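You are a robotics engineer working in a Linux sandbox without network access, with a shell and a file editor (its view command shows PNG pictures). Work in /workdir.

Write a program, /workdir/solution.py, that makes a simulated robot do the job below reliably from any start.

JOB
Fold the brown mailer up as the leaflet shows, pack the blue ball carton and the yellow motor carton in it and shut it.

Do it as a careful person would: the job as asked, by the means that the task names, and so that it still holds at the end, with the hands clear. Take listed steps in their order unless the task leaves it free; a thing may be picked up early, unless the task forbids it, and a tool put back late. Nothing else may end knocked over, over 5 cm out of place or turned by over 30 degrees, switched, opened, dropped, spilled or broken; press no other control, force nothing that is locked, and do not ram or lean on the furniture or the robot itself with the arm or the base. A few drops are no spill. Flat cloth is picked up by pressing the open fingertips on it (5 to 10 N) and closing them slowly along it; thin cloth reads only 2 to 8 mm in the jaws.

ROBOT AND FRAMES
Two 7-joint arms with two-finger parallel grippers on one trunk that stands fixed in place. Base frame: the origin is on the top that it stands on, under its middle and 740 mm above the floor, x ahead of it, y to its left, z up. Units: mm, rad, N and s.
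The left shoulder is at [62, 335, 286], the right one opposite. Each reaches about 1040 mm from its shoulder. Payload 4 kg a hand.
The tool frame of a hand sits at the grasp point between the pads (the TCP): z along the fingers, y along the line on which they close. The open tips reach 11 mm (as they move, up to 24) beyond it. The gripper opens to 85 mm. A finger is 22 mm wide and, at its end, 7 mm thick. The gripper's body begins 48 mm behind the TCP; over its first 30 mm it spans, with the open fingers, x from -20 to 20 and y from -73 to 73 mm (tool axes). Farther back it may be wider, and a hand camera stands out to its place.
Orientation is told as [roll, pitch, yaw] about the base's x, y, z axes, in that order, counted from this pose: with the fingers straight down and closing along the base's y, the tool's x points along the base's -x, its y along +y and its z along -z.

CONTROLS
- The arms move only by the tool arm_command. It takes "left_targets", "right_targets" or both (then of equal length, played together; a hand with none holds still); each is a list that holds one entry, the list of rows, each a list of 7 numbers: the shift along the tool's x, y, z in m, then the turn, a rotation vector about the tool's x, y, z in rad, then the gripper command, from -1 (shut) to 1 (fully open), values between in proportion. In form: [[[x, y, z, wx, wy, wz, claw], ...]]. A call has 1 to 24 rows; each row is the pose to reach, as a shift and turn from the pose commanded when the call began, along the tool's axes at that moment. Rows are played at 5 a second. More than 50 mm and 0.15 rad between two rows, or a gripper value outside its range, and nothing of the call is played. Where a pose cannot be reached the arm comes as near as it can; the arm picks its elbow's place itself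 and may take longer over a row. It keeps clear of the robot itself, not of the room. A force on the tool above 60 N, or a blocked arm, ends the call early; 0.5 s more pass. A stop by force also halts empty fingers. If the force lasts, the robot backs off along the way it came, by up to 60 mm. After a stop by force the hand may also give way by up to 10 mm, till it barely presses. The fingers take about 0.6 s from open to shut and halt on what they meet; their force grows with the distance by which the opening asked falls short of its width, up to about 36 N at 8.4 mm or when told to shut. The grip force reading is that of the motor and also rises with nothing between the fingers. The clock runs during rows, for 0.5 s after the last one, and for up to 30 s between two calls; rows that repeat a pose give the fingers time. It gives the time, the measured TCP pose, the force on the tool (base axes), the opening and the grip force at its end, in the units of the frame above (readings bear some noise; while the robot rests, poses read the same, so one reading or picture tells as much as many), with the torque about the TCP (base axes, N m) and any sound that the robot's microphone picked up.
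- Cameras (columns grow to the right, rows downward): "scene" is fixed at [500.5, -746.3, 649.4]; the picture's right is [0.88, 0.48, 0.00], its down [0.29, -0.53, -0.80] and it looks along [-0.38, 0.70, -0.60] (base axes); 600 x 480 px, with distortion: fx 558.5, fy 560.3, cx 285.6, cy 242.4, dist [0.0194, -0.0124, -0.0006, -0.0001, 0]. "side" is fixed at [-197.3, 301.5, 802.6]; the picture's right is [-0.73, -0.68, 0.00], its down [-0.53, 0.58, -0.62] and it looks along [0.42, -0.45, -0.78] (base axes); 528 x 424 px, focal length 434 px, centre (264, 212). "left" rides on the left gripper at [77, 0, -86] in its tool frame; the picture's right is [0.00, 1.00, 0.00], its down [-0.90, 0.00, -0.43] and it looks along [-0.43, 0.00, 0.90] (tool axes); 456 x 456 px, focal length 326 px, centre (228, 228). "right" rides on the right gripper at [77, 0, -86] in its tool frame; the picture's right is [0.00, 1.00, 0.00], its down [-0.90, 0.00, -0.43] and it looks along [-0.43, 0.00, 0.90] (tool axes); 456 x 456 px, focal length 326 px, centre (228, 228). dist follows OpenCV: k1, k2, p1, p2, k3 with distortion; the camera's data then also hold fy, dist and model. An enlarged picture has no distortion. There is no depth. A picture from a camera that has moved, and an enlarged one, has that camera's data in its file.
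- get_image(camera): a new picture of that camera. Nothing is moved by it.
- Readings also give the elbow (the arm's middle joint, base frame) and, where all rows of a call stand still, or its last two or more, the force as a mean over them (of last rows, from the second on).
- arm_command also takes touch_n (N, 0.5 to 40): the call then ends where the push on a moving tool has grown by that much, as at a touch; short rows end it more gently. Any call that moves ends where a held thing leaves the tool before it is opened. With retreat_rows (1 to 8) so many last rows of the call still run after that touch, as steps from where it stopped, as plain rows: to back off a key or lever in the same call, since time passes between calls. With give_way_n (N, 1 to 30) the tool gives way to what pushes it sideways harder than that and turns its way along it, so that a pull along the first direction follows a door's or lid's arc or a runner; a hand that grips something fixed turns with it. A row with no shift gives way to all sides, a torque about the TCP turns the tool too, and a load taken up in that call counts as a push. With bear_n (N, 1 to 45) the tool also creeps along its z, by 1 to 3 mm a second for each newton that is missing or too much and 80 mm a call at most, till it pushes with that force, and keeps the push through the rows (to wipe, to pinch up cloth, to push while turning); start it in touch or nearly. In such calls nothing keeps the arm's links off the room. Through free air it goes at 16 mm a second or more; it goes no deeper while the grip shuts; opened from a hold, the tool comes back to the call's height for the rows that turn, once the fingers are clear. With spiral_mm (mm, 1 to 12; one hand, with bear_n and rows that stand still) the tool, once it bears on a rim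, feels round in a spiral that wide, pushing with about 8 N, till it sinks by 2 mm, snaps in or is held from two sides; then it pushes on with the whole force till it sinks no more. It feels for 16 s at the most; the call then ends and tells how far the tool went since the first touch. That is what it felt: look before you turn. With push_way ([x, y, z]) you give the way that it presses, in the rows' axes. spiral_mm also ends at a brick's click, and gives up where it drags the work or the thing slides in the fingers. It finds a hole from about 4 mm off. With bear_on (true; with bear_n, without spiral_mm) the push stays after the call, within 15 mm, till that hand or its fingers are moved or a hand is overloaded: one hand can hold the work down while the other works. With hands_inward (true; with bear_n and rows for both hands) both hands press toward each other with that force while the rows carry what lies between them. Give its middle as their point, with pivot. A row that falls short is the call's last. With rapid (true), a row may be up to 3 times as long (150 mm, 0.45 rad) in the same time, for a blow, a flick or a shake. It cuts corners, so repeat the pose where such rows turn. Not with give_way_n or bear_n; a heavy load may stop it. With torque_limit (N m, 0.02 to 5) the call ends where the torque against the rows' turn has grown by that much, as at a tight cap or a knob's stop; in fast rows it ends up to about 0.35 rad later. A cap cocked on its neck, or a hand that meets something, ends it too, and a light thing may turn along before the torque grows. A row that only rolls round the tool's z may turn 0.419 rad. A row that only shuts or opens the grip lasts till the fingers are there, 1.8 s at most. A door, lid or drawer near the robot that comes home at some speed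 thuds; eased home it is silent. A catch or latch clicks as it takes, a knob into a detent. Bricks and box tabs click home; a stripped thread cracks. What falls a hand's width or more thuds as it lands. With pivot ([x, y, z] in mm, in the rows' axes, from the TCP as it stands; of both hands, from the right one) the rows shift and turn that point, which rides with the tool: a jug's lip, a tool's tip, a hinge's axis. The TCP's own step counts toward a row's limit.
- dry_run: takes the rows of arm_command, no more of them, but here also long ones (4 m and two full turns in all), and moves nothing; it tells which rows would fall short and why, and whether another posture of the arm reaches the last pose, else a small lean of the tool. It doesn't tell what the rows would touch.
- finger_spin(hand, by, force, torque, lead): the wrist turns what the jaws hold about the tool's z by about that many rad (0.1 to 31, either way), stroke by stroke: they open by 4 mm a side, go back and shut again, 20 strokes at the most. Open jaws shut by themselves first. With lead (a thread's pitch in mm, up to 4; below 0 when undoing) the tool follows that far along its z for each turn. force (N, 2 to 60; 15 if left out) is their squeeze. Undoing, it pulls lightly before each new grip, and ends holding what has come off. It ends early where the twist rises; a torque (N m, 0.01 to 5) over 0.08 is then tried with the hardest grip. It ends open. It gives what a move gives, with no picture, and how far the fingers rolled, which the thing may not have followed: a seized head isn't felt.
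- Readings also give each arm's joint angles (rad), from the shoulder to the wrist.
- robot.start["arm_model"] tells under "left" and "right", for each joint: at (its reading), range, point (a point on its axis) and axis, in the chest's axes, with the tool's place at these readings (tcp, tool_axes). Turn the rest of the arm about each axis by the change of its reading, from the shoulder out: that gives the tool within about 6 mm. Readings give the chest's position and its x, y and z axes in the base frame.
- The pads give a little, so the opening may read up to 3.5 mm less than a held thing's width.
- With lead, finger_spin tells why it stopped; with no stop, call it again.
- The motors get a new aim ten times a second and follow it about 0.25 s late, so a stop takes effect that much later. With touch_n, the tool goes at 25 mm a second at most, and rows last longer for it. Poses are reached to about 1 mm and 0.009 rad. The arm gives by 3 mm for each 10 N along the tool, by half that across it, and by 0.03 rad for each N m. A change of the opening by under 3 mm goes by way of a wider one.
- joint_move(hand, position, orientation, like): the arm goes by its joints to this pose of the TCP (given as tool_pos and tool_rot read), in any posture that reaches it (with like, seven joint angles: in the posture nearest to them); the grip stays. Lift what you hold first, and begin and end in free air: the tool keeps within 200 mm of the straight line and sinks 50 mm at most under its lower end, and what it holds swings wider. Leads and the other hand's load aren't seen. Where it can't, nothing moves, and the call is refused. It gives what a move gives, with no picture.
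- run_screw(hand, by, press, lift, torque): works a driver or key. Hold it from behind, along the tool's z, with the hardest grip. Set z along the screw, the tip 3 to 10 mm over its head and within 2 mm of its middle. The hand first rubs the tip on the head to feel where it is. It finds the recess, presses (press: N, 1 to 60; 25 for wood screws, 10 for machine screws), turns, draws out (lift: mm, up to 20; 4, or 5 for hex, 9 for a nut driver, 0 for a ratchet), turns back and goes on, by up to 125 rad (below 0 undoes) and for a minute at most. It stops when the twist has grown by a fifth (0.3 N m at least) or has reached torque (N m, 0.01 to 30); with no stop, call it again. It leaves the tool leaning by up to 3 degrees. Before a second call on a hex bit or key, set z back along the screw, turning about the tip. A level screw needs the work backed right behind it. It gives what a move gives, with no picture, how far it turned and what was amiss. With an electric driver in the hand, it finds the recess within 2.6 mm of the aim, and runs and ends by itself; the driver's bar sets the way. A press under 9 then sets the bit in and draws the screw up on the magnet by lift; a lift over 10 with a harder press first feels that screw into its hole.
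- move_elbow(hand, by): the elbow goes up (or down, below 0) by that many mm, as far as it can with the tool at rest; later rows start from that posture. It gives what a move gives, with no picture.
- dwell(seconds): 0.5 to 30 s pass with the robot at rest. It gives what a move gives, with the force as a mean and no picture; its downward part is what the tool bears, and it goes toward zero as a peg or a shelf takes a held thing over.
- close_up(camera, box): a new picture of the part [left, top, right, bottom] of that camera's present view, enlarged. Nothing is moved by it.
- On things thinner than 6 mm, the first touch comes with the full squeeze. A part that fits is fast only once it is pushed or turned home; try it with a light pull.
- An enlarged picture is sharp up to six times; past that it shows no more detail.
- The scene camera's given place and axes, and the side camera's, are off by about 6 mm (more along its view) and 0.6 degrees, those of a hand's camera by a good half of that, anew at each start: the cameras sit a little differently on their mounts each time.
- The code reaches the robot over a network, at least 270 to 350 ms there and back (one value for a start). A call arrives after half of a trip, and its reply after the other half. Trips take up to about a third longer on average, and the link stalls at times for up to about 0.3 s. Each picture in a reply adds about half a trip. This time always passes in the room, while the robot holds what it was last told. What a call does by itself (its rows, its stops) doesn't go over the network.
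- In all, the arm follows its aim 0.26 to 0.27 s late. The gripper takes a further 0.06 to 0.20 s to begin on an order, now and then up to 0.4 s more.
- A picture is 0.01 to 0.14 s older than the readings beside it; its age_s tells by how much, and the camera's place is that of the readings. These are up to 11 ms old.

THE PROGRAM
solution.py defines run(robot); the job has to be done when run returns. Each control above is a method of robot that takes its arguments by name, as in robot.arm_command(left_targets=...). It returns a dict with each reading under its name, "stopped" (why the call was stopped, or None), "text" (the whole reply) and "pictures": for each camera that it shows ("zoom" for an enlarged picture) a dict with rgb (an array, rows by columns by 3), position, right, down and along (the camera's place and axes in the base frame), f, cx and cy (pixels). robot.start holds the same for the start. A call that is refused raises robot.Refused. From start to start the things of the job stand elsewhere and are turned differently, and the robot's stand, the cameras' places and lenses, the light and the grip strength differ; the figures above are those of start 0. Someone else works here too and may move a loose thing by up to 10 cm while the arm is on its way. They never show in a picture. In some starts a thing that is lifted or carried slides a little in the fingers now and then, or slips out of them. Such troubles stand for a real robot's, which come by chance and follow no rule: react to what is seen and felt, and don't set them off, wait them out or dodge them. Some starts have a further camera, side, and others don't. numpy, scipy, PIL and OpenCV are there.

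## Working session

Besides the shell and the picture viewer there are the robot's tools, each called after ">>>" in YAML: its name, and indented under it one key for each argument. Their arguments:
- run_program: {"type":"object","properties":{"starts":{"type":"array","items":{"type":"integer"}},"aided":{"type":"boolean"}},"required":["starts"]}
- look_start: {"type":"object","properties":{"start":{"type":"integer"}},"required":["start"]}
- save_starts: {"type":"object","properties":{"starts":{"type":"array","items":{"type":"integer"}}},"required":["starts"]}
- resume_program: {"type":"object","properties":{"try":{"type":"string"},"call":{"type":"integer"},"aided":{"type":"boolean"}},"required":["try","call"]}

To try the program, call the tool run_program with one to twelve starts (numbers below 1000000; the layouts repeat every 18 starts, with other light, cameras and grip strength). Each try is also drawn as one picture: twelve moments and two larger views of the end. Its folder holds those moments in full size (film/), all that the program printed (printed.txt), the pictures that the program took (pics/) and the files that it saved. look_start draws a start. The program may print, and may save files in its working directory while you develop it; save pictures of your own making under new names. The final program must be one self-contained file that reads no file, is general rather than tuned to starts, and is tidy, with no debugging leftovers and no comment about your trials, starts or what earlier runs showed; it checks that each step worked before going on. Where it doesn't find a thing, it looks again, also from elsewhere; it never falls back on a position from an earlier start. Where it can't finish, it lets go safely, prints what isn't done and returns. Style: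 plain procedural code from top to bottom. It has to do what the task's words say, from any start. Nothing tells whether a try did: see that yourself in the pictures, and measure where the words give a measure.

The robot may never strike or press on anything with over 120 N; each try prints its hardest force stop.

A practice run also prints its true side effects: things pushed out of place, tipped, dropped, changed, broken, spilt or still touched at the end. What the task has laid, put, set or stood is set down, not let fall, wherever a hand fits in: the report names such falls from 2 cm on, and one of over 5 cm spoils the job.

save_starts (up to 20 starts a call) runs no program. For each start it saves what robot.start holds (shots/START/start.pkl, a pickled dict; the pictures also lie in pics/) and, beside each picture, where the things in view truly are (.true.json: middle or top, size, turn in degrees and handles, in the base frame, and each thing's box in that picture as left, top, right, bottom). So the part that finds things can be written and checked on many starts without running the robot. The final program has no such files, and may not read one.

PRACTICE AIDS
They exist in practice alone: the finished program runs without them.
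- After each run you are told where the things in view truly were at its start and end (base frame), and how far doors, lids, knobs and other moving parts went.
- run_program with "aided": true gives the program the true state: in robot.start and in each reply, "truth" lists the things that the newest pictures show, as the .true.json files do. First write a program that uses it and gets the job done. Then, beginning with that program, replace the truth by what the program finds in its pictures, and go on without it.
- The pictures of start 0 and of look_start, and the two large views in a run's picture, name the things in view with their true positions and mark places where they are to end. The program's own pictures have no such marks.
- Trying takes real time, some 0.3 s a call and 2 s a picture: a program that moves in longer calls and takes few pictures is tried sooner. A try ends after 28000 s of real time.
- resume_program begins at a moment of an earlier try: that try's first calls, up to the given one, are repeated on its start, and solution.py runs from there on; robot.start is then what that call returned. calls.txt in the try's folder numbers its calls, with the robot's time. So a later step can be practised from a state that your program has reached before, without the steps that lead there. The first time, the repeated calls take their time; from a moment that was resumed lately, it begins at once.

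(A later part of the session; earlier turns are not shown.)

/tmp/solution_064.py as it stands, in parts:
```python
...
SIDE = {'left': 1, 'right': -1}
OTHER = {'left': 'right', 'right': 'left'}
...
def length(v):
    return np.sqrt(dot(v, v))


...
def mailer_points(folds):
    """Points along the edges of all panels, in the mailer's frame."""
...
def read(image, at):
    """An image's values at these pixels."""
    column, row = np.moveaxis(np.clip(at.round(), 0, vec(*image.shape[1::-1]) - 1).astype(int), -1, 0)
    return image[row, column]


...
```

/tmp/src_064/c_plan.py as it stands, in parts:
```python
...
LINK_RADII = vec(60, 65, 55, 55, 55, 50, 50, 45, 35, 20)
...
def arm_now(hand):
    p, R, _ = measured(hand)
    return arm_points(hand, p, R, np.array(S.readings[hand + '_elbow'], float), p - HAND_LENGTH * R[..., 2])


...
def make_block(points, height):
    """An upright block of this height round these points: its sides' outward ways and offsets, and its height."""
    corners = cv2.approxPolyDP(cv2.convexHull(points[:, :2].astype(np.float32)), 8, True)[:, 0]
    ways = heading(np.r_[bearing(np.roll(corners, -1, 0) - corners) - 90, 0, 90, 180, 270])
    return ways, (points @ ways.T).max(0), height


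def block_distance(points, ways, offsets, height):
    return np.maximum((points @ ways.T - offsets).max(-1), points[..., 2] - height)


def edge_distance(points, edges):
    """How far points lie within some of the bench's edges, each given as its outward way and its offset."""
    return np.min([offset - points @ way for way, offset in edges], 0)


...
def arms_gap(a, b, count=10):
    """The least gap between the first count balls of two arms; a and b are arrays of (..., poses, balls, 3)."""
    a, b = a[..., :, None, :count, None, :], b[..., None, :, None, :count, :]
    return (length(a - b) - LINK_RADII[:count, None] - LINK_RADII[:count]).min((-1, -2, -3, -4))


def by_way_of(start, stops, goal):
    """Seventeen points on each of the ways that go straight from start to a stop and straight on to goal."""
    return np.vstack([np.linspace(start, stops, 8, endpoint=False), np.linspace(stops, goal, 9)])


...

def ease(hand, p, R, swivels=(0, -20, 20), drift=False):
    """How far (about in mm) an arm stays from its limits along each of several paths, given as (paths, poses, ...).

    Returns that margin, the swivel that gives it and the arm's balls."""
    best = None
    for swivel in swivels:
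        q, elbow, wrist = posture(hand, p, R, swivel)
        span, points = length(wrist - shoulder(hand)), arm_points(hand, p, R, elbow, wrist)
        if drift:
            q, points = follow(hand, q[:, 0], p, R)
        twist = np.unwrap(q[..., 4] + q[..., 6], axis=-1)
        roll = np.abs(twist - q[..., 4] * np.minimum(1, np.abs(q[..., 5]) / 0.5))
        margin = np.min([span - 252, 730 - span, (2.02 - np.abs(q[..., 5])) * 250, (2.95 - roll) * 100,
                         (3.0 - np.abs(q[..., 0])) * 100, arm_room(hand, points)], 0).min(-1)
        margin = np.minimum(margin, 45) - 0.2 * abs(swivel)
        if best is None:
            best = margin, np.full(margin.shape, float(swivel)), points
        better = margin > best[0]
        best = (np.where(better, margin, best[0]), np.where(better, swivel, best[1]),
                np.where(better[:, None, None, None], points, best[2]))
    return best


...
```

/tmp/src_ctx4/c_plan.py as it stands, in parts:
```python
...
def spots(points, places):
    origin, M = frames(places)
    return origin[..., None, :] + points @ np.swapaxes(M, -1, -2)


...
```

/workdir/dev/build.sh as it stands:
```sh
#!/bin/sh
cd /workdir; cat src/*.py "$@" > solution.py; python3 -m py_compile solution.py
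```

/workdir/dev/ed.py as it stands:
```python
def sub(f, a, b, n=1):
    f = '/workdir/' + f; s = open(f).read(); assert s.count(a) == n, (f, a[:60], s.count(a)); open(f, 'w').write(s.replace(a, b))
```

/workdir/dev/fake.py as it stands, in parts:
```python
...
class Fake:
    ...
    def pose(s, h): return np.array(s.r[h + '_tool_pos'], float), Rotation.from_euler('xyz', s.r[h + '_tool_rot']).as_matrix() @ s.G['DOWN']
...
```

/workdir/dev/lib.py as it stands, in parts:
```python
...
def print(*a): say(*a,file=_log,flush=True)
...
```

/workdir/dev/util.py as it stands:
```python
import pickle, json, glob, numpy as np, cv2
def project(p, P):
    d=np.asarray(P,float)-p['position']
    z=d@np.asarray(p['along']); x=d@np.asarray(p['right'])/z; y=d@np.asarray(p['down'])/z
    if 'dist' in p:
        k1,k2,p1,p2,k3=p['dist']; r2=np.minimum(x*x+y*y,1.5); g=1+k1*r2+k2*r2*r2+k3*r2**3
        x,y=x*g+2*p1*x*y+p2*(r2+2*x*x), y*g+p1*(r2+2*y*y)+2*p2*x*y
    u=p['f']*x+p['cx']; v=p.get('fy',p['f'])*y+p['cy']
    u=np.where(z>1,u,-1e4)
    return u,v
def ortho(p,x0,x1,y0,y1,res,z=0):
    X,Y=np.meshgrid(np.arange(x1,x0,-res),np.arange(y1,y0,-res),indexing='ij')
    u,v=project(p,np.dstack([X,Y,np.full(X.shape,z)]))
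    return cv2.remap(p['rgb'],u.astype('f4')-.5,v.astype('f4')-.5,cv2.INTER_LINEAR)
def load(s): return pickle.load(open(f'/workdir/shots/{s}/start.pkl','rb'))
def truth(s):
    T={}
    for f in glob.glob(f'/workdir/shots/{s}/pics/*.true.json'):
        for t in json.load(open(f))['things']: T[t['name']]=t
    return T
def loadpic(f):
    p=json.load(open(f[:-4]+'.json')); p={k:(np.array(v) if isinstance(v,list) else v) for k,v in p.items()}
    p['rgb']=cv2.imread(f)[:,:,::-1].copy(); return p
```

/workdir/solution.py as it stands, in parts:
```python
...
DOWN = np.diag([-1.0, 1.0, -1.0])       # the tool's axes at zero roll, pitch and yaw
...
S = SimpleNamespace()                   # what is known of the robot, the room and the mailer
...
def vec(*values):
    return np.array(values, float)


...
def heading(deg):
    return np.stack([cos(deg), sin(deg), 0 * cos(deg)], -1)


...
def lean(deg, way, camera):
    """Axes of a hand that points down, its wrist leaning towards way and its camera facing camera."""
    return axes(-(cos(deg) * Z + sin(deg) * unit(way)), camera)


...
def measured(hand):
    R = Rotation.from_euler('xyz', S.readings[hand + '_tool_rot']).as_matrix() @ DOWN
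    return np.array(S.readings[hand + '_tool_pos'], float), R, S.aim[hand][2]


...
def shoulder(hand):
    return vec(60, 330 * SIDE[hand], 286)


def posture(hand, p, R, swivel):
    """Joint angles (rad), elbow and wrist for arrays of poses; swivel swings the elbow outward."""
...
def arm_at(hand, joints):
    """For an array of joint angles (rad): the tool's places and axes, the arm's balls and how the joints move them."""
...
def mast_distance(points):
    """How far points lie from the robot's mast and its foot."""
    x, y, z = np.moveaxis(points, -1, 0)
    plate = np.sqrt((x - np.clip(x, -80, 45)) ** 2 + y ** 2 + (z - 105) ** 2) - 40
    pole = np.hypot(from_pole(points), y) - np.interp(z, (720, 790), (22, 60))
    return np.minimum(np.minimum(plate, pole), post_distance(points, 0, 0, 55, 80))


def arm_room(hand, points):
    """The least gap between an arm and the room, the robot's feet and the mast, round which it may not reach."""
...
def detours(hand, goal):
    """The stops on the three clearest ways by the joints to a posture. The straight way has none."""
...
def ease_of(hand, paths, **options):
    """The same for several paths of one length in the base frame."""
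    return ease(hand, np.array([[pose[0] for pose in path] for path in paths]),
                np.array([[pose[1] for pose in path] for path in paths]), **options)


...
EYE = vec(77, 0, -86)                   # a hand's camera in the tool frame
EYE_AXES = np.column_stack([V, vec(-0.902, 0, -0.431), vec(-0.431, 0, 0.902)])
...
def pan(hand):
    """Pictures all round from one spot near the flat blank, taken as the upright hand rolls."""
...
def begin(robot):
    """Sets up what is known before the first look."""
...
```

```bash
cd /workdir && md5sum solution.py /tmp/solution_064.py && cat > /tmp/det.py <<'E'
import pickle,sys,types,numpy as np
sys.path.insert(0,'/workdir')
import importlib.util
spec=importlib.util.spec_from_file_location('sol',sys.argv[1]); m=importlib.util.module_from_spec(spec); spec.loader.exec_module(m)
globals().update({k:v for k,v in vars(m).items() if not k.startswith('__')})
np.set_printoptions(suppress=True,precision=2,linewidth=200)
st=pickle.load(open('/workdir/shots/1042/start.pkl','rb'))
begin(types.SimpleNamespace(start=st))
def setq(hand,q):
    p,R,b,_=arm_at(hand,np.array([q])); S.readings[hand+'_joint angles']=list(q); S.readings[hand+'_tool_pos']=p[0]
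    S.readings[hand+'_tool_rot']=Rotation.from_matrix(R[0]@DOWN).as_euler('xyz'); S.readings[hand+'_elbow']=b[0,1]; S.aim[hand]=measured(hand)
setq('left',[0.7,0.5,1.1,1.5,-0.5,1.5,-2.7]); setq('right',[0.426,0.281,-0.037,1.552,0.009,1.311,2.677])
class Stop(Exception): pass
def fake(hand,pose,swivel):
    goal=np.clip(posture(hand,pose[0],pose[1],swivel)[0],-3.05,3.05)
    print('goal',pose[0].round(),swivel,goal)
    for d in detours(hand,goal):
        if d: print('   ',d[0][2],d[0][0].round(),'elbow',arm_at(hand,d[0][2][None])[2][0,1].round())
        else: print('    straight')
    raise Stop
m.swing_to=fake; m.rise=lambda h:None
for pl in ((276.5,-148.3,77.4),(273,-153,77),(279,-146,77),(270,-150,78),(276,-156,76)):
    S.place=vec(*pl)
    try: pan('left')
    except Stop: pass
E
python3 /tmp/det.py /tmp/solution_064.py; cat runs/054_start1034/pics/$(ls runs/054_start1034/pics | grep json | awk -F_ '$1+0>0' | head -0) 2>/dev/null </dev/null; ls runs/069_start1034 runs/069_start1034/film
```

```text
c878c5e9567500956fffbefa4ec39739  solution.py
c878c5e9567500956fffbefa4ec39739  /tmp/solution_064.py
goal [183. -96. 380.] 0.0 [ 1.29  0.31 -0.    1.25 -0.    1.58  2.62]
    [ 0.61 -0.28  0.64  0.99 -0.02  1.51 -0.18] [426. 394. 718.] elbow [-27. 399. 691.]
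    [ 1.12  0.15  0.62  1.62 -0.16  1.22 -0.18] [403.  75. 342.] elbow [ 95. 272. 701.]
    [ 1.09  0.11  0.29  1.71 -0.21  1.76 -0.2 ] [167. 124. 352.] elbow [ 87. 292. 704.]
goal [ 180. -101.  380.] 0.0 [ 1.3   0.32 -0.    1.24 -0.    1.58  2.62]
    [ 0.71  0.39  0.36  1.34 -0.22  1.88  0.78] [343. 136. 352.] elbow [185. 229. 674.]
    [ 1.46  0.22  0.82  1.37 -0.49  2.    0.16] [176.  36. 438.] elbow [ 78. 235. 695.]
    [ 0.85 -0.15  0.58  1.06 -0.28  1.9  -0.17] [326. 196. 613.] elbow [ 24. 380. 702.]
goal [186. -94. 380.] 0.0 [ 1.28  0.31 -0.    1.26 -0.    1.58  2.62]
    [ 0.61 -0.28  0.64  0.99 -0.02  1.51 -0.18] [425. 396. 717.] elbow [-28. 399. 691.]
    [ 1.12  0.15  0.62  1.62 -0.16  1.22 -0.18] [403.  77. 342.] elbow [ 95. 273. 701.]
    [ 1.08  0.1   0.29  1.72 -0.21  1.76 -0.2 ] [167. 125. 351.] elbow [ 86. 293. 704.]
goal [176. -99. 380.] 0.0 [ 1.31  0.31 -0.    1.25  0.    1.58  2.62]
    [ 1.15 -0.14  0.38  1.18 -0.45  1.13  0.17] [322. -66. 709.] elbow [ 43. 383. 703.]
    [ 0.31 -0.34  0.65  1.41 -0.15  2.01 -0.39] [225. 386. 525.] elbow [-70. 378. 683.]
    [ 0.53  0.29  0.58  1.3  -0.13  1.7  -0.06] [450. 281. 387.] elbow [169. 273. 688.]
goal [223. -63. 380.] 0.0 [ 1.18  0.27 -0.    1.31  0.    1.56  2.62]
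    straight
    [ 1.08 -0.16  0.38  1.22 -0.45  1.12  0.17] [343. -40. 705.] elbow [ 35. 390. 701.]
    [ 0.65  0.36  0.36  1.38 -0.22  1.86  0.78] [345. 159. 353.] elbow [183. 243. 679.]
runs/069_start1034:
calls.txt
film
film.png
printed.txt
solution.py

runs/069_start1034/film:
00_0s.png
01_39s.png
02_63s.png
03_112s.png
04_143s.png
05_184s.png
06_230s.png
07_291s.png
08_374s.png
09_469s.png
10_589s.png
11_725s.png
```

```bash
cd /workdir && cat > /tmp/det2.py <<'E'
import pickle,sys,types,glob,json,numpy as np
import importlib.util
spec=importlib.util.spec_from_file_location('sol',sys.argv[1]); m=importlib.util.module_from_spec(spec); spec.loader.exec_module(m)
globals().update({k:v for k,v in vars(m).items() if not k.startswith('__')})
np.set_printoptions(suppress=True,precision=2,linewidth=200)
st=pickle.load(open('/workdir/shots/1034/start.pkl','rb'))
begin(types.SimpleNamespace(start=st))
fs=sorted(glob.glob('/workdir/runs/054_start1034/pics/*_left.json'))
last=None
for f in fs:
    j=json.load(open(f)); A=np.array([j['right'],j['down'],j['along']]).T
    R=A@np.linalg.inv(EYE_AXES); p=np.array(j['position'])-R@EYE
    n=int(f.split('/')[-1][:3])
    if 280<n<400: print(n,p.round(),[posture('left',p,R,s)[0] for s in (0,)], posture('left',p,R,0)[1].round())
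print(arm_at('left',np.array([[-0.194,-0.136,0.066,1.225,-0.351,1.164,0.239]]))[2].round())
E
python3 /tmp/det2.py runs/054_start1034/solution.py; ls runs/054_start1034/pics | grep png | tr '\n' ' ' | sed 's/.png//g' | cut -c900-1700
```

```text
286 [220. -64. 297.] [array([ 1.28,  0.22,  0.  ,  1.66,  0.15,  1.16, -0.94])] [ 86. 243. 697.]
299 [221. -64.  48.] [array([ 1.28,  0.61,  0.  ,  2.05,  0.35,  0.39, -1.21])] [129.  99. 631.]
317 [221. -64.  48.] [array([ 1.28,  0.61, -0.  ,  2.05,  0.36,  0.39, -1.23])] [129.  98. 631.]
324 [220. -63. 296.] [array([ 1.28,  0.21, -0.  ,  1.68,  0.15,  1.15, -0.95])] [ 85. 246. 698.]
327 [229. 194. 342.] [array([ 0.37, -0.05, -0.  ,  1.85, -0.22,  1.6 , -0.69])] [ 39. 338. 706.]
[[[ 32. 327. 494.]
  [  4. 324. 703.]
  [ 94. 347. 751.]
  [184. 369. 800.]
  [274. 391. 849.]
  [338. 381. 803.]
  [403. 372. 756.]
  [463. 363. 713.]
  [484. 371. 784.]
  [528. 354. 667.]]]
_side 317_left 318_right 322_scene 323_side 324_left 327_left 331_right 342_scene 343_side 344_right 349_scene 350_side 351_right 352_scene 353_side 356_right 359_scene 360_side 361_right 362_scene 363_side 365_right 367_scene 368_side 369_right 374_scene 375_side 376_right 382_right 395_scene 396_side 397_right 402_scene 403_side 404_right 408_scene 409_side 410_left 411_right 426_scene 427_side 428_left 429_right 432_scene 433_side 434_left 435_right 441_scene 442_side 443_left 444_right 449_scene 450_side 451_left 452_right 467_scene 468_side 469_left 470_right 472_scene 473_side 474_left 475_right 482_scene 483_side 484_left 485_right 490_scene 491_side 492_left 493_right 531_scene 532_side 533_left 534_right 
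```

```bash
cd /workdir && cat >> /tmp/det2.py <<'E'
def setq(hand,q):
    p,R,b,_=arm_at(hand,np.array([q])); S.readings[hand+'_joint angles']=list(q); S.readings[hand+'_tool_pos']=p[0]
    S.readings[hand+'_tool_rot']=Rotation.from_matrix(R[0]@DOWN).as_euler('xyz'); S.readings[hand+'_elbow']=b[0,1]; S.aim[hand]=measured(hand)
q0=vec(0.37,-0.05,0,1.85,-0.22,1.6,-0.69); qb=vec(-0.194,-0.136,0.066,1.225,-0.351,1.164,0.239)
setq('left',q0); setq('right',[0.426,-0.068,0.016,2.367,-0.906,1.166,2.197])
S.edges=[(heading(a),o) for a,o in ((0,372),(90,433),(180,423),(-90,833))]; S.walls=S.edges[1:3]
S.place=vec(257,-138,158); S.folds.update({'front':90,'back':90,('outer',1):90,('outer',-1):90,('top',1):90,('top',-1):90,('inner',1):90,('inner',-1):90})
print('extrapolated');
for t in (1,1.2,1.5,2,3):
    q=q0+(qb-q0)*t; p,R,b,_=arm_at('left',q[None]); print(t,q,p[0].round(),arm_room('left',b).round())
hand='left'
for turn in range(-30,46,15):
    way=heading(turn)
    for radius,height,tilt in ((300,340,0),(420,340,0),(480,480,35),(480,800,80)):
        p=shoulder(hand)*vec(1,1,0)+way*radius+Z*height; R=lean(tilt,-way,way+Z)
        mg,sw,_=ease_of(hand,[[(p,R,30)]])
        goal=posture(hand,p,R,sw[0])[0]
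        print(turn,radius,height,'margin',mg.round(),sw,goal,[d[0][2] if d else 0 for d in detours(hand,goal)][:2] if mg[0]>-30 else '')
E
python3 /tmp/det2.py runs/054_start1034/solution.py | tail -32
```

```text
  [484. 371. 784.]
  [528. 354. 667.]]]
extrapolated
1 [-0.19 -0.14  0.07  1.23 -0.35  1.16  0.24] [524. 354. 670.] [-31.]
1.2 [-0.31 -0.15  0.08  1.1  -0.38  1.08  0.42] [522. 414. 767.] [-40.]
1.5 [-0.48 -0.18  0.1   0.91 -0.42  0.95  0.7 ] [470. 485. 916.] [-90.]
2 [-0.76 -0.22  0.13  0.6  -0.48  0.73  1.17] [ 294.  502. 1138.] [-102.]
3 [-1.32 -0.31  0.2  -0.02 -0.61  0.29  2.1 ] [  38.   80. 1291.] [64.]
-30 300 340 margin [41.] [-20.] [ 2.06  0.23  1.8   1.78 -0.22  1.42  0.31] [array([ 0.85,  0.27, -0.39,  1.37,  0.1 ,  1.27, -0.85]), array([ 0.9 ,  0.58,  0.97,  1.97,  0.47,  1.98, -0.11])]
-30 420 340 margin [41.] [-20.] [ 1.12  0.35  0.87  1.45 -0.26  1.47  0.26] [array([ 0.78,  0.32,  0.28,  1.44, -0.37,  1.55, -0.33]), array([ 0.83,  0.36,  0.33,  1.66, -0.07,  2.01, -0.49])]
-30 480 480 margin [32.] [-20.] [ 2.08  0.2   1.84  1.51 -0.37  1.09  0.3 ] [array([ 1.26,  0.37,  0.91,  1.55, -0.22,  1.2 , -0.33]), array([ 1.76,  0.97,  1.68,  1.16, -0.07,  0.25,  0.68])]
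-30 480 800 margin [-20.] [-20.] [-0.19 -0.27 -0.39  1.28 -0.51  0.76  0.34] [array([-0.6 , -0.91, -0.1 ,  1.59, -0.27,  2.01, -0.52]), array([-0.49, -0.86, -0.51,  2.29, -0.46,  0.7 , -0.45])]
-15 300 340 margin [41.] [-20.] [ 1.79  0.23  1.8   1.78 -0.22  1.42  0.31] [array([ 0.71,  0.27, -0.39,  1.37,  0.1 ,  1.27, -0.85]), array([ 1.57,  0.54,  0.83,  1.91, -0.24,  2.01, -0.85])]
-15 420 340 margin [41.] [-20.] [ 0.86  0.35  0.87  1.45 -0.26  1.47  0.26] [array([ 0.7 ,  0.36,  0.33,  1.66, -0.07,  2.01, -0.49]), array([ 0.65,  0.32,  0.28,  1.44, -0.37,  1.55, -0.33])]
-15 480 480 margin [40.] [-20.] [ 1.82  0.2   1.84  1.51 -0.37  1.09  0.3 ] [array([ 1.63,  0.97,  1.68,  1.16, -0.07,  0.25,  0.68]), array([ 1.16,  0.94,  1.21,  1.1 ,  0.  ,  1.22, -0.46])]
-15 480 800 margin [8.] [-20.] [-0.45 -0.27 -0.39  1.28 -0.51  0.76  0.34] [array([-0.62, -0.86, -0.51,  2.29, -0.46,  0.7 , -0.45]), array([-0.73, -0.91, -0.1 ,  1.59, -0.27,  2.01, -0.52])]
0 300 340 margin [34.] [-20.] [ 1.53  0.23  1.8   1.78 -0.22  1.42  0.31] [array([ 1.44,  0.54,  0.83,  1.91, -0.24,  2.01, -0.85]), array([ 0.58,  0.27, -0.39,  1.37,  0.1 ,  1.27, -0.85])]
0 420 340 margin [34.] [-20.] [ 0.6   0.35  0.87  1.45 -0.26  1.47  0.26] [array([ 0.57,  0.36,  0.33,  1.66, -0.07,  2.01, -0.49]), array([ 0.6 ,  0.38,  0.33,  1.82, -0.25,  1.77, -0.43])]
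0 480 480 margin [34.] [-20.] [ 1.55  0.2   1.84  1.51 -0.37  1.09  0.3 ] [array([ 1.02,  0.45,  0.52,  1.53, -0.57,  1.18, -0.41]), array([ 1.5 ,  0.97,  1.68,  1.16, -0.07,  0.25,  0.68])]
0 480 800 margin [32.] [-20.] [-0.71 -0.27 -0.39  1.28 -0.51  0.76  0.34] [array([-0.68, -0.78, -0.23,  1.74, -0.09,  1.61,  0.37]), array([-0.55, -0.84, -0.11,  1.18, -0.14,  1.15, -0.31])]
15 300 340 margin [-40.] [0.] [-0.26 -0.02  0.    1.78  0.    1.39 -0.  ] 
15 420 340 margin [-71.] [0.] [-0.26  0.26  0.    1.45 -0.    1.43  0.  ] 
15 480 480 margin [-66.] [0.] [-0.26 -0.03 -0.    1.51 -0.    1.04  0.  ] 
15 480 800 margin [-57.] [0.] [-0.26 -0.23 -0.    1.28  0.    0.7  -0.  ] 
30 300 340 margin [-127.] [0.] [-0.52 -0.02  0.    1.78  0.    1.39 -0.  ] 
30 420 340 margin [-187.] [0.] [-0.52  0.26 -0.    1.45  0.    1.43 -0.  ] 
30 480 480 margin [-182.] [0.] [-0.52 -0.03  0.    1.51  0.    1.04 -0.  ] 
30 480 800 margin [-169.] [0.] [-0.52 -0.23  0.    1.28 -0.    0.7   0.  ] 
45 300 340 margin [-204.] [0.] [-0.79 -0.02  0.    1.78  0.    1.39  0.  ] 
45 420 340 margin [-288.] [0.] [-0.79  0.26 -0.    1.45  0.    1.43 -0.  ] 
45 480 480 margin [-281.] [0.] [-0.79 -0.03  0.    1.51  0.    1.04  0.  ] 
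45 480 800 margin [-270.] [0.] [-0.79 -0.23  0.    1.28  0.    0.7  -0.  ] 
```

```bash
cd /workdir && cat dev/t3.py | cut -c1-220; nproc
```

```text
"""Offline dry run of the planning: true places stand in for vision."""
import sys,time,os; sys.path.insert(0,'/workdir/dev')
import fake
os.makedirs('/tmp/t3_'+sys.argv[1],exist_ok=True); os.chdir('/tmp/t3_'+sys.argv[1]); exec(open('/workdir/solution.py').read())
import util
def survey():
    S.place=true_place(); S.folds=dict(FLAT); ty=vec(*_T['blue ball carton']['centre'])
    for h in HANDS: pan(h)
    front={4:-45,6:-45,13:-45,11:180,15:180}.get(LAYOUT,0)
    off={0:362,1:380,2:363,3:375,4:330,5:365,6:373,7:355,8:360,9:320,10:405,11:130,12:360,13:350,14:365,15:130,16:420,17:410}[LAYOUT]
    w=heading(front+vec(0,90,180,270)); o=ty@w[1]+260
    S.edges=list(zip(w,[off,o,800-off,1260-o])); S.walls=S.edges[1:3]
    S.cartons={k:vec(*_T[n]['centre'][:2],_T[n]['yaw']) for k,n in _CN.items()}
    S.blocks={0:make_block(spots(grid((-65,65),(-85,85),[0]),(S.cartons['blue']+S.cartons['yellow'])/2),25)}
    if LAYOUT==11: S.blocks[1]=make_block(np.array([(290,150,0),(400,-265,0),(660,-330,0),(660,190,0)],float),270)
    elif LAYOUT==15: S.blocks[1]=make_block(np.array([(345,90,0),(345,-340,0),(660,-400,0),(660,150,0)],float),270)
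    else: S.blocks[1]=make_block(spots(grid((-210,210),(0,250),[0]),vec(*(S.place[:2]+(off-S.place[:2]@w[0,:2]-450)*w[0,:2]),front+90)),270)
    maps=pickle.load(open('/workdir/dev/maps.pkl','rb'))
    if LAYOUT in maps: S.edges,S.walls,S.blocks=maps[LAYOUT]
def look(unsure=(),quick=False): pass
def find_carton(name): return S.cartons[name]
def fit(views,kind,place,*a): return SimpleNamespace(share=1,place=place)
def check_carton(*a): pass
def bear_down(hand,pose,force): touch_card(hand,pose)
import os
JOB=JOB[:int(os.environ.get("NJ",99))]
_press=press
def press(hand,force,*a,**k): _press(hand,force,*a,**k); S.clicks+=2*(force==20)
def views_of(p): return []
def match_mailer(v,u): return SimpleNamespace(folds=S.folds)
_sd=set_down
def set_down(name,pick,place,most): S.carrier,S.lifted,S.cartons[name]=None,None,place; rise(pick.hand)
_arr=arrange
def arrange(ways):
    a=S.place; p=_arr(ways); print(f'[{p.margin:.0f}'+(f' @{S.place[0]:.0f},{S.place[1]:.0f},{wrap(S.place[2]):.0f}' if a is not S.place else '')+']',end=''); return p
def report(tag): print(tag[:7],end=' ')
JOB=(('s',survey),)+JOB[1:]
for LAYOUT in map(int,sys.argv[1:]):
    _T.clear(); _N[1]=time.time(); print(LAYOUT,end=' '); f=fake.Fake(LAYOUT,globals()); run(f); print('   ',round(f.t),round(time.time()-_N[1]))
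2
```

```bash
cd /workdir && cat > dev/collect.py <<'E'
_cases = []; _det0 = detours
def detours(hand, goal):
    import copy, os
    _cases.append((hand, goal, copy.deepcopy({k: v for k, v in vars(S).items() if k != 'robot'} | {'readings': {k: v for k, v in S.readings.items() if k not in ('pictures', 'truth')}})))
    pickle.dump(_cases, open(f'/tmp/cases_{os.getpid()}.pkl', 'wb'))
    return _det0(hand, goal)
E
rm -f /tmp/cases_*.pkl; sh dev/build.sh dev/aid.py dev/collect.py && (timeout 560 python3 dev/t3.py 8 16 0 11 > /tmp/o1.txt 2>&1 & timeout 560 python3 dev/t3.py 12 14 17 15 > /tmp/o2.txt 2>&1; wait); cp /tmp/solution_064.py solution.py; cut -c1-420 /tmp/o1.txt /tmp/o2.txt; ls -la /tmp/cases_*
```

```text
8 survey [45]raise_f [41 @346,-257,160]raise_b [39 @316,-257,130]fold_ea [37 @316,-17,40]fold_ea [41 @286,-107,-65]roll_si [36 @196,-167,-170]roll_si [27]pack [41 @196,-167,175]pack [44 @196,-137,145]fold_wi [40 @316,-137,70]fold_wi [37 @226,-167,175]shut_li The mailer is folded, packed and shut.
    836 35
16 survey [42]raise_f [38 @359,-152,-178]raise_b [41 @359,-152,137]fold_ea [38 @359,-152,62]fold_ea [38 @359,-182,92]roll_si [45]roll_si [45]pack [45]pack [31]fold_wi [41 @359,-182,77]fold_wi [40 @269,-182,167]shut_li The mailer is folded, packed and shut.
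    764 25
0 survey [45]raise_f [35 @315,-401,138]raise_b [41 @315,-401,93]fold_ea [45 @315,-341,63]fold_ea [42 @315,-341,108]roll_si [43 @315,-371,93]roll_si [45]pack [45]pack [36 @285,-341,78]fold_wi [35 @315,-311,63]fold_wi [41 @225,-491,3]shut_li The mailer is folded, packed and shut.
    796 34
11 survey [29 @-61,-185,-93]raise_f [6 @303,385,42]raise_b [38 @213,265,42]fold_ea [30 @-57,265,-48]fold_ea [33 @273,355,42]roll_si [36 @273,-365,132]roll_si [30]pack [38 @303,-365,117]pack [42 @273,-335,72]fold_wi [31 @63,-185,27]fold_wi [40 @213,-185,177]shut_li The mailer is folded, packed and shut.
    985 80
12 survey [41]raise_f [39 @309,-533,-6]raise_b [39 @309,-413,-96]fold_ea [32]fold_ea [40 @219,-173,174]roll_si [37 @249,-323,84]roll_si [45]pack [24]pack [45 @279,-323,84]fold_wi [38 @309,-263,69]fold_wi [37 @219,-473,-6]shut_li The mailer is folded, packed and shut.
    808 38
14 survey [41]raise_f [36 @334,-323,156]raise_b [36 @304,-293,126]fold_ea [36 @274,-113,-39]fold_ea [37 @304,-143,-69]roll_si [35 @214,-173,-174]roll_si [45]pack [45]pack [41 @214,-143,-144]fold_wi [36 @304,-173,-54]fold_wi [35 @244,-173,-174]shut_li The mailer is folded, packed and shut.
    815 33
17 survey [45]raise_f [35 @263,-171,-32]raise_b [41 @263,-171,-47]fold_ea [37 @353,-351,-92]fold_ea [45 @353,-351,-62]roll_si [29]roll_si [45 @353,-291,-92]pack [36 @353,-291,-107]pack [37 @353,-321,-107]fold_wi [40 @323,-231,-62]fold_wi [35 @323,-141,-92]shut_li The mailer is folded, packed and shut.
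    822 43
15 survey [28 @-51,-184,-92]raise_f [35 @313,122,-11]raise_b [45 @283,122,64]fold_ea [36 @163,152,-161]fold_ea [36 @313,332,-101]roll_si [27]roll_si [38 @343,332,-56]pack [45]pack [41 @253,302,-56]fold_wi [33 @283,302,-116]fold_wi [35 @313,332,169]shut_li The mailer is folded, packed and shut.
    948 73
-rw-r--r-- 1 agent agent 853507 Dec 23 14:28 /tmp/cases_17022.pkl
-rw-r--r-- 1 agent agent 885022 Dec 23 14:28 /tmp/cases_17023.pkl
```

```bash
cd /workdir && cat > /tmp/p.py <<'E'
import sys; sys.path.insert(0,'/workdir/dev')
from ed import sub
s=open('/workdir/src/c_plan.py').read()
a=s.index('def detours(hand, goal):'); b=s.index('def ease(hand')
new='''def swing_costs(hand, start, stops, goal):
    """The cost of each way by the joints over one of these stops: how far the arm sweeps, and how tightly it passes."""
    paths = by_way_of(start, stops, goal)
    p, _, balls = (part.reshape(17, -1, *part.shape[1:]) for part in arm_at(hand, paths.reshape(-1, 7))[:3])
    mailer = spots(mailer_points(S.folds), S.place)
    rooms = np.array([arm_room(hand, balls), arms_gap(balls[:, :, None], arm_now(OTHER[hand])[None]) - 15,
                      (block_distance(balls, *make_block(mailer, mailer[:, 2].max())) - LINK_RADII).min(-1),
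                      p[..., 2] - p[[0, -1], 0, 2].min() + 60, 200 - length(p - by_way_of(p[0], p[8], p[16]))])
    toll = 1 + np.sum((np.maximum(0, 15 - rooms) / 7) ** 2, 0)
    steps = np.abs(np.diff(paths, axis=0)).max(-1) + length(np.diff(balls[:, :, 1:5], axis=0)).mean(-1) / 150
    return ((toll[1:] + toll[:-1]) / 2 * steps).sum(0)


def detours(hand, goal):
    """The stops on the three clearest ways by the joints to a posture. The straight way has none."""
    start, (low, high) = vec(*S.readings[hand + '_joint angles']), np.transpose(S.model[hand]['range'])
    dice = np.random.default_rng(0)

    def ranked(stop, count, most):
        stops = stop + dice.normal(size=(count, 7)) * np.linspace(0, most, count)[:, None]
        stops = np.clip(stops, low + 0.03, high - 0.03)
        stops[:, 1] = np.clip(stops[:, 1], -1.2, 1.2)
        return sorted(zip(swing_costs(hand, start, stops, goal) + 1, stops), key=lambda way: way[0])

    ways = [(swing_costs(hand, start, (start + goal)[None] / 2, goal)[0], [])]
    for _, stop in ranked((start + goal) / 2, 400, 1.0)[:3]:
        for most in (0.35, 0.2):
            cost, stop = ranked(stop, 70, most)[0]
        (p,), (R,) = arm_at(hand, stop[None])[:2]
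        ways.append((cost, [(p, R, stop)]))
    return [stops for _, stops in sorted(ways, key=lambda way: way[0])[:3]]


'''
open('/workdir/src/c_plan.py','w').write(s[:a]+new+s[b:])
E
python3 /tmp/p.py && cat src/*.py > /tmp/new.py && cat > /tmp/bench.py <<'E'
import pickle,sys,glob,time,numpy as np,importlib.util
def load(f):
    spec=importlib.util.spec_from_file_location('s',f); m=importlib.util.module_from_spec(spec); spec.loader.exec_module(m); return m
cases=[c for f in sorted(glob.glob('/tmp/cases_*.pkl')) for c in pickle.load(open(f,'rb'))]
np.set_printoptions(suppress=True,precision=1,linewidth=200)
res=[]
for f in sys.argv[1:]:
    m=load(f); rows=[]; t=time.time()
    for hand,goal,st in cases:
        vars(m.S).update(st); d=m.detours(hand,goal)[0]; start=np.array(m.S.readings[hand+'_joint angles'])
        stop=d[0][2] if d else (start+goal)/2
        q=np.vstack([np.linspace(start,stop,20),np.linspace(stop,goal,20)]); p,R,b,_=m.arm_at(hand,q)
        wall=(m.edge_distance(b,m.S.walls)-m.LINK_RADII)[:,1:].min()
        rows.append((min(wall,200),m.arm_room(hand,b).min(),m.arms_gap(b,m.arm_now(m.OTHER[hand])[None]),m.length(np.diff(b[:,1:5],axis=0)).mean(-1).sum(),bool(d),(m.SIDE[hand]*b[:,1:5,1]).max()-(m.SIDE[hand]*b[[0,-1],1:5,1]).max()))
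    r=np.array(rows); res.append(r)
    print(f,len(r),f'{(time.time()-t)/len(r):.2f}s','detours',r[:,4].sum(),'sweep',r[:,3].mean().round())
    for i,n in enumerate(('wall','room','other')): print('  ',n,np.sort(r[:,i])[:14])
    print('   outward',np.sort(r[:,5])[::-1][:14])
E
python3 /tmp/bench.py /tmp/solution_064.py /tmp/new.py; python3 /tmp/det.py /tmp/new.py; python3 /tmp/det2.py /tmp/new.py | grep "480 800" | head -3
```

```text
/tmp/solution_064.py 342 0.04s detours 22.0 sweep 241.0
   wall [12.3 21.2 22.9 27.8 38.8 39.4 46.3 47.6 49.5 51.3 53.6 54.8 55.4 55.4]
   room [-53.8 -47.2 -44.5 -42.8 -12.5 -10.4  -8.8  -3.3  -1.4  -0.7   1.8   2.    6.8   7.8]
   other [-11.  -10.2  -9.3  -9.   -2.1  12.5  14.8  16.7  22.5  25.6  26.8  27.6  29.5  29.5]
   outward [317.  222.9 157.1  97.5  74.3  65.7  40.2  35.5  33.   30.1  28.4  24.7  22.6  20.1]
/tmp/new.py 342 0.13s detours 22.0 sweep 232.0
   wall [24.2 24.6 31.8 32.1 38.8 39.4 46.3 47.6 49.5 51.3 53.6 54.8 55.4 55.4]
   room [-50.8 -43.2 -42.9 -42.8 -12.5  -4.   -1.4   1.8   6.8   7.8  10.5  11.   11.3  12.2]
   other [-9.3 12.5 16.7 19.3 20.9 22.5 25.6 27.6 27.7 29.5 29.5 29.8 30.5 30.8]
   outward [97.5 79.2 74.3 65.7 27.5 24.7 24.2 22.6 20.1 16.9 13.7  9.4  8.7  8.2]
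goal [183. -96. 380.] 0.0 [ 1.29  0.31 -0.    1.25 -0.    1.58  2.62]
    [ 1.08  0.29  0.73  1.61 -0.63  1.85  0.34] [230.  51. 366.] elbow [126. 222. 687.]
    [ 0.99  0.32  0.74  1.58 -0.13  1.58  0.24] [369. 188. 308.] elbow [141. 218. 683.]
    [ 0.97  0.29  0.44  1.48 -0.21  1.62  0.03] [328.  83. 330.] elbow [135. 230. 687.]
goal [ 180. -101.  380.] 0.0 [ 1.3   0.32 -0.    1.24 -0.    1.58  2.62]
    [ 1.08  0.3   0.73  1.61 -0.63  1.85  0.34] [230.  50. 366.] elbow [126. 221. 686.]
    [ 1.    0.33  0.74  1.57 -0.13  1.58  0.24] [370. 186. 308.] elbow [141. 217. 683.]
    [ 0.98  0.3   0.44  1.48 -0.21  1.62  0.03] [328.  80. 330.] elbow [135. 229. 687.]
goal [186. -94. 380.] 0.0 [ 1.28  0.31 -0.    1.26 -0.    1.58  2.62]
    [ 1.07  0.29  0.73  1.62 -0.63  1.85  0.34] [230.  52. 366.] elbow [126. 223. 687.]
    [ 0.99  0.32  0.74  1.58 -0.13  1.58  0.24] [369. 190. 308.] elbow [141. 219. 683.]
    [ 0.97  0.29  0.44  1.49 -0.21  1.62  0.03] [328.  84. 330.] elbow [135. 231. 688.]
goal [176. -99. 380.] 0.0 [ 1.31  0.31 -0.    1.25  0.    1.58  2.62]
    [ 1.08  0.29  0.73  1.61 -0.63  1.85  0.34] [228.  50. 366.] elbow [125. 222. 687.]
    [ 1.    0.32  0.74  1.57 -0.13  1.58  0.24] [368. 186. 308.] elbow [140. 218. 683.]
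    [ 1.07  0.27  0.5   1.59 -0.17  1.7  -0.06] [272. 118. 324.] elbow [121. 231. 690.]
goal [223. -63. 380.] 0.0 [ 1.18  0.27 -0.    1.31  0.    1.56  2.62]
    straight
    [ 1.07  0.27  0.71  1.52 -0.29  1.58 -0.08] [350. 103. 335.] elbow [122. 230. 690.]
    [ 1.1   0.28  0.68  1.54 -0.43  2.01  0.47] [209. 105. 389.] elbow [120. 227. 689.]
-30 480 800 margin [-20.] [-20.] [-0.19 -0.27 -0.39  1.28 -0.51  0.76  0.34] [array([-0.87, -0.28, -0.86,  1.98, -0.94,  1.09, -0.31]), array([-1.44, -0.32, -1.21,  1.63, -0.9 ,  1.28,  0.01])]
-15 480 800 margin [8.] [-20.] [-0.45 -0.27 -0.39  1.28 -0.51  0.76  0.34] [array([-0.84, -0.19, -0.95,  1.87, -1.15,  1.08, -0.41]), array([-0.56, -0.24, -0.6 ,  1.94, -0.39,  1.5 , -0.16])]
0 480 800 margin [32.] [-20.] [-0.71 -0.27 -0.39  1.28 -0.51  0.76  0.34] [array([-0.82, -0.18, -0.86,  1.91, -1.08,  1.29, -0.71]), array([-0.56, -0.15, -0.67,  1.85, -0.21,  1.46, -0.09])]
```

```bash
cd /workdir && md5sum solution.py && cat > /tmp/bench2.py <<'E'
import pickle,sys,glob,time,numpy as np,importlib.util
def load(f):
    spec=importlib.util.spec_from_file_location('s',f); m=importlib.util.module_from_spec(spec); spec.loader.exec_module(m); return m
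cases=[c for f in sorted(glob.glob('/tmp/cases_*.pkl')) for c in pickle.load(open(f,'rb'))]
np.set_printoptions(suppress=True,precision=1,linewidth=220)
m=load('/tmp/new.py')
for hand,goal,st in cases:
    vars(m.S).update(st); d=m.detours(hand,goal)[0]; start=np.array(m.S.readings[hand+'_joint angles'])
    stop=d[0][2] if d else (start+goal)/2
    q=np.vstack([np.linspace(start,stop,8),np.linspace(stop,goal,8)]); p,R,b,_=m.arm_at(hand,q)
    r=m.arm_room(hand,b)
    if r.min()<-10: print(hand,bool(d),start,goal,p[0].round(),p[-1].round(),'\n  ',r.round(),'\n   mast',(m.mast_distance(b)-m.LINK_RADII).min(-1).round())
E
python3 /tmp/bench2.py; cat >> /tmp/det2.py <<'E'
print('WALL')
for goal in (vec(-0.71,-0.27,-0.39,1.28,-0.51,0.76,0.34),vec(-0.45,-0.27,-0.39,1.28,-0.51,0.76,0.34),vec(0.6,0.35,0.87,1.45,-0.26,1.47,0.26),vec(1.55,0.2,1.84,1.51,-0.37,1.09,0.3)):
    for d in detours(hand,goal):
        stop=d[0][2] if d else (q0+goal)/2
        q=np.vstack([np.linspace(q0,stop,20),np.linspace(stop,goal,20)]); b=arm_at(hand,q)[2]
        print('W',goal[0],bool(d),(edge_distance(b,S.walls)-LINK_RADII)[:,1:].min().round(),arm_room(hand,b).min().round(),end=' | ')
    print()
E
python3 /tmp/det2.py /tmp/solution_064.py | grep -A5 WALL; python3 /tmp/det2.py /tmp/new.py | grep -A5 WALL
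```

```text
c878c5e9567500956fffbefa4ec39739  solution.py
left True [1.5 0.4 0.  1.4 0.2 1.4 1.4] [-0.7 -0.3 -0.4  1.3 -0.5  0.8  0.3] [ 124. -124.  300.] [536. 327. 798.] 
   [ 85.  62.  53. 103.  94.  85.  76.  65.  65.  20. -15. -37. -43. -33.  -6.  33.] 
   mast [121. 150. 174. 169. 171. 156. 131. 117. 117. 178. 244. 291. 286. 274. 242. 198.]
left True [-0.7 -0.3 -0.4  1.3 -0.5  0.8  0.3] [ 0.3  0.5 -2.1  2.   0.3  1.6 -0.8] [536. 327. 798.] [  5. 180. 305.] 
   [ 33.  31.  29.  26.  22.  18.  14.   9.   9. -21. -41. -50. -49. -36. -14.  18.] 
   mast [198. 198. 197. 198. 199. 200. 189. 166. 166. 167. 138. 109.  80.  57.  49.  53.]
left True [ 1.6  0.2  1.8  1.5 -0.4  1.1  0.3] [-0.7 -0.3 -0.4  1.3 -0.5  0.8  0.3] [556. 318. 477.] [537. 326. 798.] 
   [ 52.  47.  41.  32.  22.  12.   0. -12. -12. -30. -41. -42. -35. -20.   3.  32.] 
   mast [242. 253. 259. 266. 272. 278. 284. 290. 290. 292. 291. 285. 276. 260. 231. 198.]
left True [-0.7 -0.3 -0.4  1.3 -0.5  0.8  0.3] [ 1.3  0.8  0.   0.7 -0.1  1.5  0.5] [537. 326. 798.] [ 225. -324.  300.] 
   [ 32.  -0. -24. -39. -43. -36. -18.   8.   8.  38.  71. 107. 144. 112.  82.  54.] 
   mast [198. 234. 266. 280. 288. 292. 279. 226. 226. 271. 268. 256. 241. 224. 205. 184.]
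left False [ 1.1  0.2 -0.   1.9 -0.6  0.4  2.4] [ 1.2  0.6 -0.   1.2 -0.1  1.2  1.8] [ 242. -170.  300.] [ 251. -252.  300.] 
   [-12.  -2.   8.  19.  29.  40.  50.  61.  61.  70.  65.  60.  56.  53.  50.  48.] 
   mast [205. 210. 214. 219. 225. 230. 236. 242. 242. 238. 234. 231. 227. 223. 219. 215.]
WALL
W -0.71 True 19.0 -56.0 | W -0.71 True 16.0 -59.0 | W -0.71 True 18.0 -57.0 | 
W -0.45 True 17.0 -58.0 | W -0.45 True 18.0 -57.0 | W -0.45 True 14.0 -61.0 | 
W 0.6 True 25.0 -50.0 | W 0.6 True 25.0 -50.0 | W 0.6 True 25.0 -50.0 | 
W 1.55 True 25.0 -50.0 | W 1.55 True 25.0 -50.0 | W 1.55 True 25.0 -50.0 | 
WALL
W -0.71 True 25.0 -50.0 | W -0.71 True 25.0 -50.0 | W -0.71 True 25.0 -50.0 | 
W -0.45 True 25.0 -50.0 | W -0.45 True 25.0 -50.0 | W -0.45 True 25.0 -50.0 | 
W 0.6 True 25.0 -50.0 | W 0.6 True 25.0 -50.0 | W 0.6 True 25.0 -50.0 | 
W 1.55 True 25.0 -50.0 | W 1.55 True 25.0 -50.0 | W 1.55 True 25.0 -50.0 | 
```

```bash
cd /workdir && cat > /tmp/p.py <<'E'
import sys; sys.path.insert(0,'/workdir/dev')
from ed import sub
sub('/workdir/src/c_plan.py','''                      (block_distance(balls, *make_block(mailer, mailer[:, 2].max())) - LINK_RADII).min(-1),
''','''                      3 * (edge_distance(balls, S.walls) - LINK_RADII).min(-1) - 60,
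                      (block_distance(balls, *make_block(mailer, mailer[:, 2].max())) - LINK_RADII).min(-1),
''')
E
python3 /tmp/p.py; cat src/*.py > /tmp/new.py; sed -n '/^def swing_costs/,/^def ease(/p' src/c_plan.py; python3 /tmp/bench.py /tmp/new.py; python3 /tmp/det2.py /tmp/new.py | grep -A5 WALL; sh dev/build.sh dev/aid.py && (timeout 400 python3 dev/t3.py 8 4 2 > /tmp/o1.txt 2>&1 & timeout 400 python3 dev/t3.py 11 9 > /tmp/o2.txt 2>&1; wait); cut -c1-420 /tmp/o1.txt /tmp/o2.txt; sh dev/build.sh; awk 'length>120' solution.py | wc -l; md5sum solution.py
```

```text
def swing_costs(hand, start, stops, goal):
    """The cost of each way by the joints over one of these stops: how far the arm sweeps, and how tightly it passes."""
    paths = by_way_of(start, stops, goal)
    p, _, balls = (part.reshape(17, -1, *part.shape[1:]) for part in arm_at(hand, paths.reshape(-1, 7))[:3])
    mailer = spots(mailer_points(S.folds), S.place)
    rooms = np.array([arm_room(hand, balls), arms_gap(balls[:, :, None], arm_now(OTHER[hand])[None]) - 15,
                      (block_distance(balls, *make_block(mailer, mailer[:, 2].max())) - LINK_RADII).min(-1),
                      p[..., 2] - p[[0, -1], 0, 2].min() + 60, 200 - length(p - by_way_of(p[0], p[8], p[16]))])
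    toll = 1 + np.sum((np.maximum(0, 15 - rooms) / 7) ** 2, 0)
    steps = np.abs(np.diff(paths, axis=0)).max(-1) + length(np.diff(balls[:, :, 1:5], axis=0)).mean(-1) / 150
    return ((toll[1:] + toll[:-1]) / 2 * steps).sum(0)


def detours(hand, goal):
    """The stops on the three clearest ways by the joints to a posture. The straight way has none."""
    start, (low, high) = vec(*S.readings[hand + '_joint angles']), np.transpose(S.model[hand]['range'])
    dice = np.random.default_rng(0)

    def ranked(stop, count, most):
        stops = stop + dice.normal(size=(count, 7)) * np.linspace(0, most, count)[:, None]
        stops = np.clip(stops, low + 0.03, high - 0.03)
        stops[:, 1] = np.clip(stops[:, 1], -1.2, 1.2)
        return sorted(zip(swing_costs(hand, start, stops, goal) + 1, stops), key=lambda way: way[0])

    ways = [(swing_costs(hand, start, (start + goal)[None] / 2, goal)[0], [])]
    for _, stop in ranked((start + goal) / 2, 400, 1.0)[:3]:
        for most in (0.35, 0.2):
            cost, stop = ranked(stop, 70, most)[0]
        (p,), (R,) = arm_at(hand, stop[None])[:2]
        ways.append((cost, [(p, R, stop)]))
    return [stops for _, stops in sorted(ways, key=lambda way: way[0])[:3]]


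def ease(hand, p, R, swivels=(0, -20, 20), drift=False):
/tmp/new.py 342 0.15s detours 22.0 sweep 232.0
   wall [24.2 24.6 31.8 32.1 38.8 39.4 46.3 47.6 49.5 51.3 53.6 54.8 55.4 55.4]
   room [-50.8 -43.2 -42.9 -42.8 -12.5  -4.   -1.4   1.8   6.8   7.8  10.5  11.   11.3  12.2]
   other [-9.3 12.5 16.7 19.3 20.9 22.5 25.6 27.6 27.7 29.5 29.5 29.8 30.5 30.8]
   outward [97.5 79.2 74.3 65.7 27.5 24.7 24.2 22.6 20.1 16.9 13.7  9.4  8.7  8.2]
WALL
W -0.71 True 25.0 -50.0 | W -0.71 True 25.0 -50.0 | W -0.71 True 25.0 -50.0 | 
W -0.45 True 25.0 -50.0 | W -0.45 True 25.0 -50.0 | W -0.45 True 25.0 -50.0 | 
W 0.6 True 25.0 -50.0 | W 0.6 True 25.0 -50.0 | W 0.6 True 25.0 -50.0 | 
W 1.55 True 25.0 -50.0 | W 1.55 True 25.0 -50.0 | W 1.55 True 25.0 -50.0 | 
8 survey [45]raise_f [41 @346,-257,160]raise_b [39 @316,-257,130]fold_ea [37 @316,-17,40]fold_ea [41 @286,-107,-65]roll_si [36 @196,-167,-170]roll_si [27]pack [41 @196,-167,175]pack [44 @196,-137,145]fold_wi [40 @316,-137,70]fold_wi [37 @226,-167,175]shut_li The mailer is folded, packed and shut.
    836 53
4 survey [45]raise_f [45 @249,-61,-153]raise_b [41 @249,-61,162]fold_ea [38 @249,-61,-33]fold_ea [41 @279,-91,-63]roll_si [36 @249,-91,162]roll_si [45]pack [41]pack [41]fold_wi [43 @249,-91,57]fold_wi [35 @339,-1,162]shut_li The mailer is folded, packed and shut.
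    772 41
2 survey [45]raise_f [40 @335,141,-5]raise_b [42 @335,141,40]fold_ea [38 @275,111,-140]fold_ea [41 @305,111,-110]roll_si [36 @275,111,25]roll_si [45]pack [45]pack [41]fold_wi [37 @305,111,115]fold_wi [37 @245,171,10]shut_li The mailer is folded, packed and shut.
    809 34
11 survey [29 @-61,-185,-93]raise_f [6 @303,385,42]raise_b [38 @213,265,42]fold_ea [30 @-57,265,-48]fold_ea [33 @273,355,42]roll_si [36 @273,-365,132]roll_si [30]pack [38 @303,-365,117]pack [42 @273,-335,72]fold_wi [31 @63,-185,27]fold_wi [40 @213,-185,177]shut_li The mailer is folded, packed and shut.
    985 88
9 survey [19]raise_f [29 @266,71,-24]raise_b [40 @266,11,-39]fold_ea [35 @266,11,-129]fold_ea [34 @206,161,-9]roll_si [35 @236,341,81]roll_si [45]pack [45]pack [39 @266,341,111]fold_wi [40 @266,221,126]fold_wi [28 @206,71,-114]shut_li The mailer is folded, packed and shut.
    828 40
0
875c73c9a9961031a36c219e83dccdc6  solution.py
Traceback (most recent call last):
  File "/tmp/p.py", line 3, in <module>
    sub('/workdir/src/c_plan.py','''                      (block_distance(balls, *make_block(mailer, mailer[:, 2].max())) - LINK_RADII).min(-1),
    ~~~^^^^^^^^^^^^^^^^^^^^^^^^^^^^^^^^^^^^^^^^^^^^^^^^^^^^^^^^^^^^^^^^^^^^^^^^^^^^^^^^^^^^^^^^^^^^^^^^^^^^^^^^^^^^^^^^^^^^^^^^^^^^^^^^^^^^^^^^^
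    ''','''                      3 * (edge_distance(balls, S.walls) - LINK_RADII).min(-1) - 60,
    ^^^^^^^^^^^^^^^^^^^^^^^^^^^^^^^^^^^^^^^^^^^^^^^^^^^^^^^^^^^^^^^^^^^^^^^^^^^^^^^^^^^^^^^^^^^
                          (block_distance(balls, *make_block(mailer, mailer[:, 2].max())) - LINK_RADII).min(-1),
                          ^^^^^^^^^^^^^^^^^^^^^^^^^^^^^^^^^^^^^^^^^^^^^^^^^^^^^^^^^^^^^^^^^^^^^^^^^^^^^^^^^^^^^^
    ''')
    ^^^^
  File "/workdir/dev/ed.py", line 2, in sub
    f = '/workdir/' + f; s = open(f).read(); assert s.count(a) == n, (f, a[:60], s.count(a)); open(f, 'w').write(s.replace(a, b))
                             ~~~~^^^
FileNotFoundError: [Errno 2] No such file or directory: '/workdir//workdir/src/c_plan.py'
```

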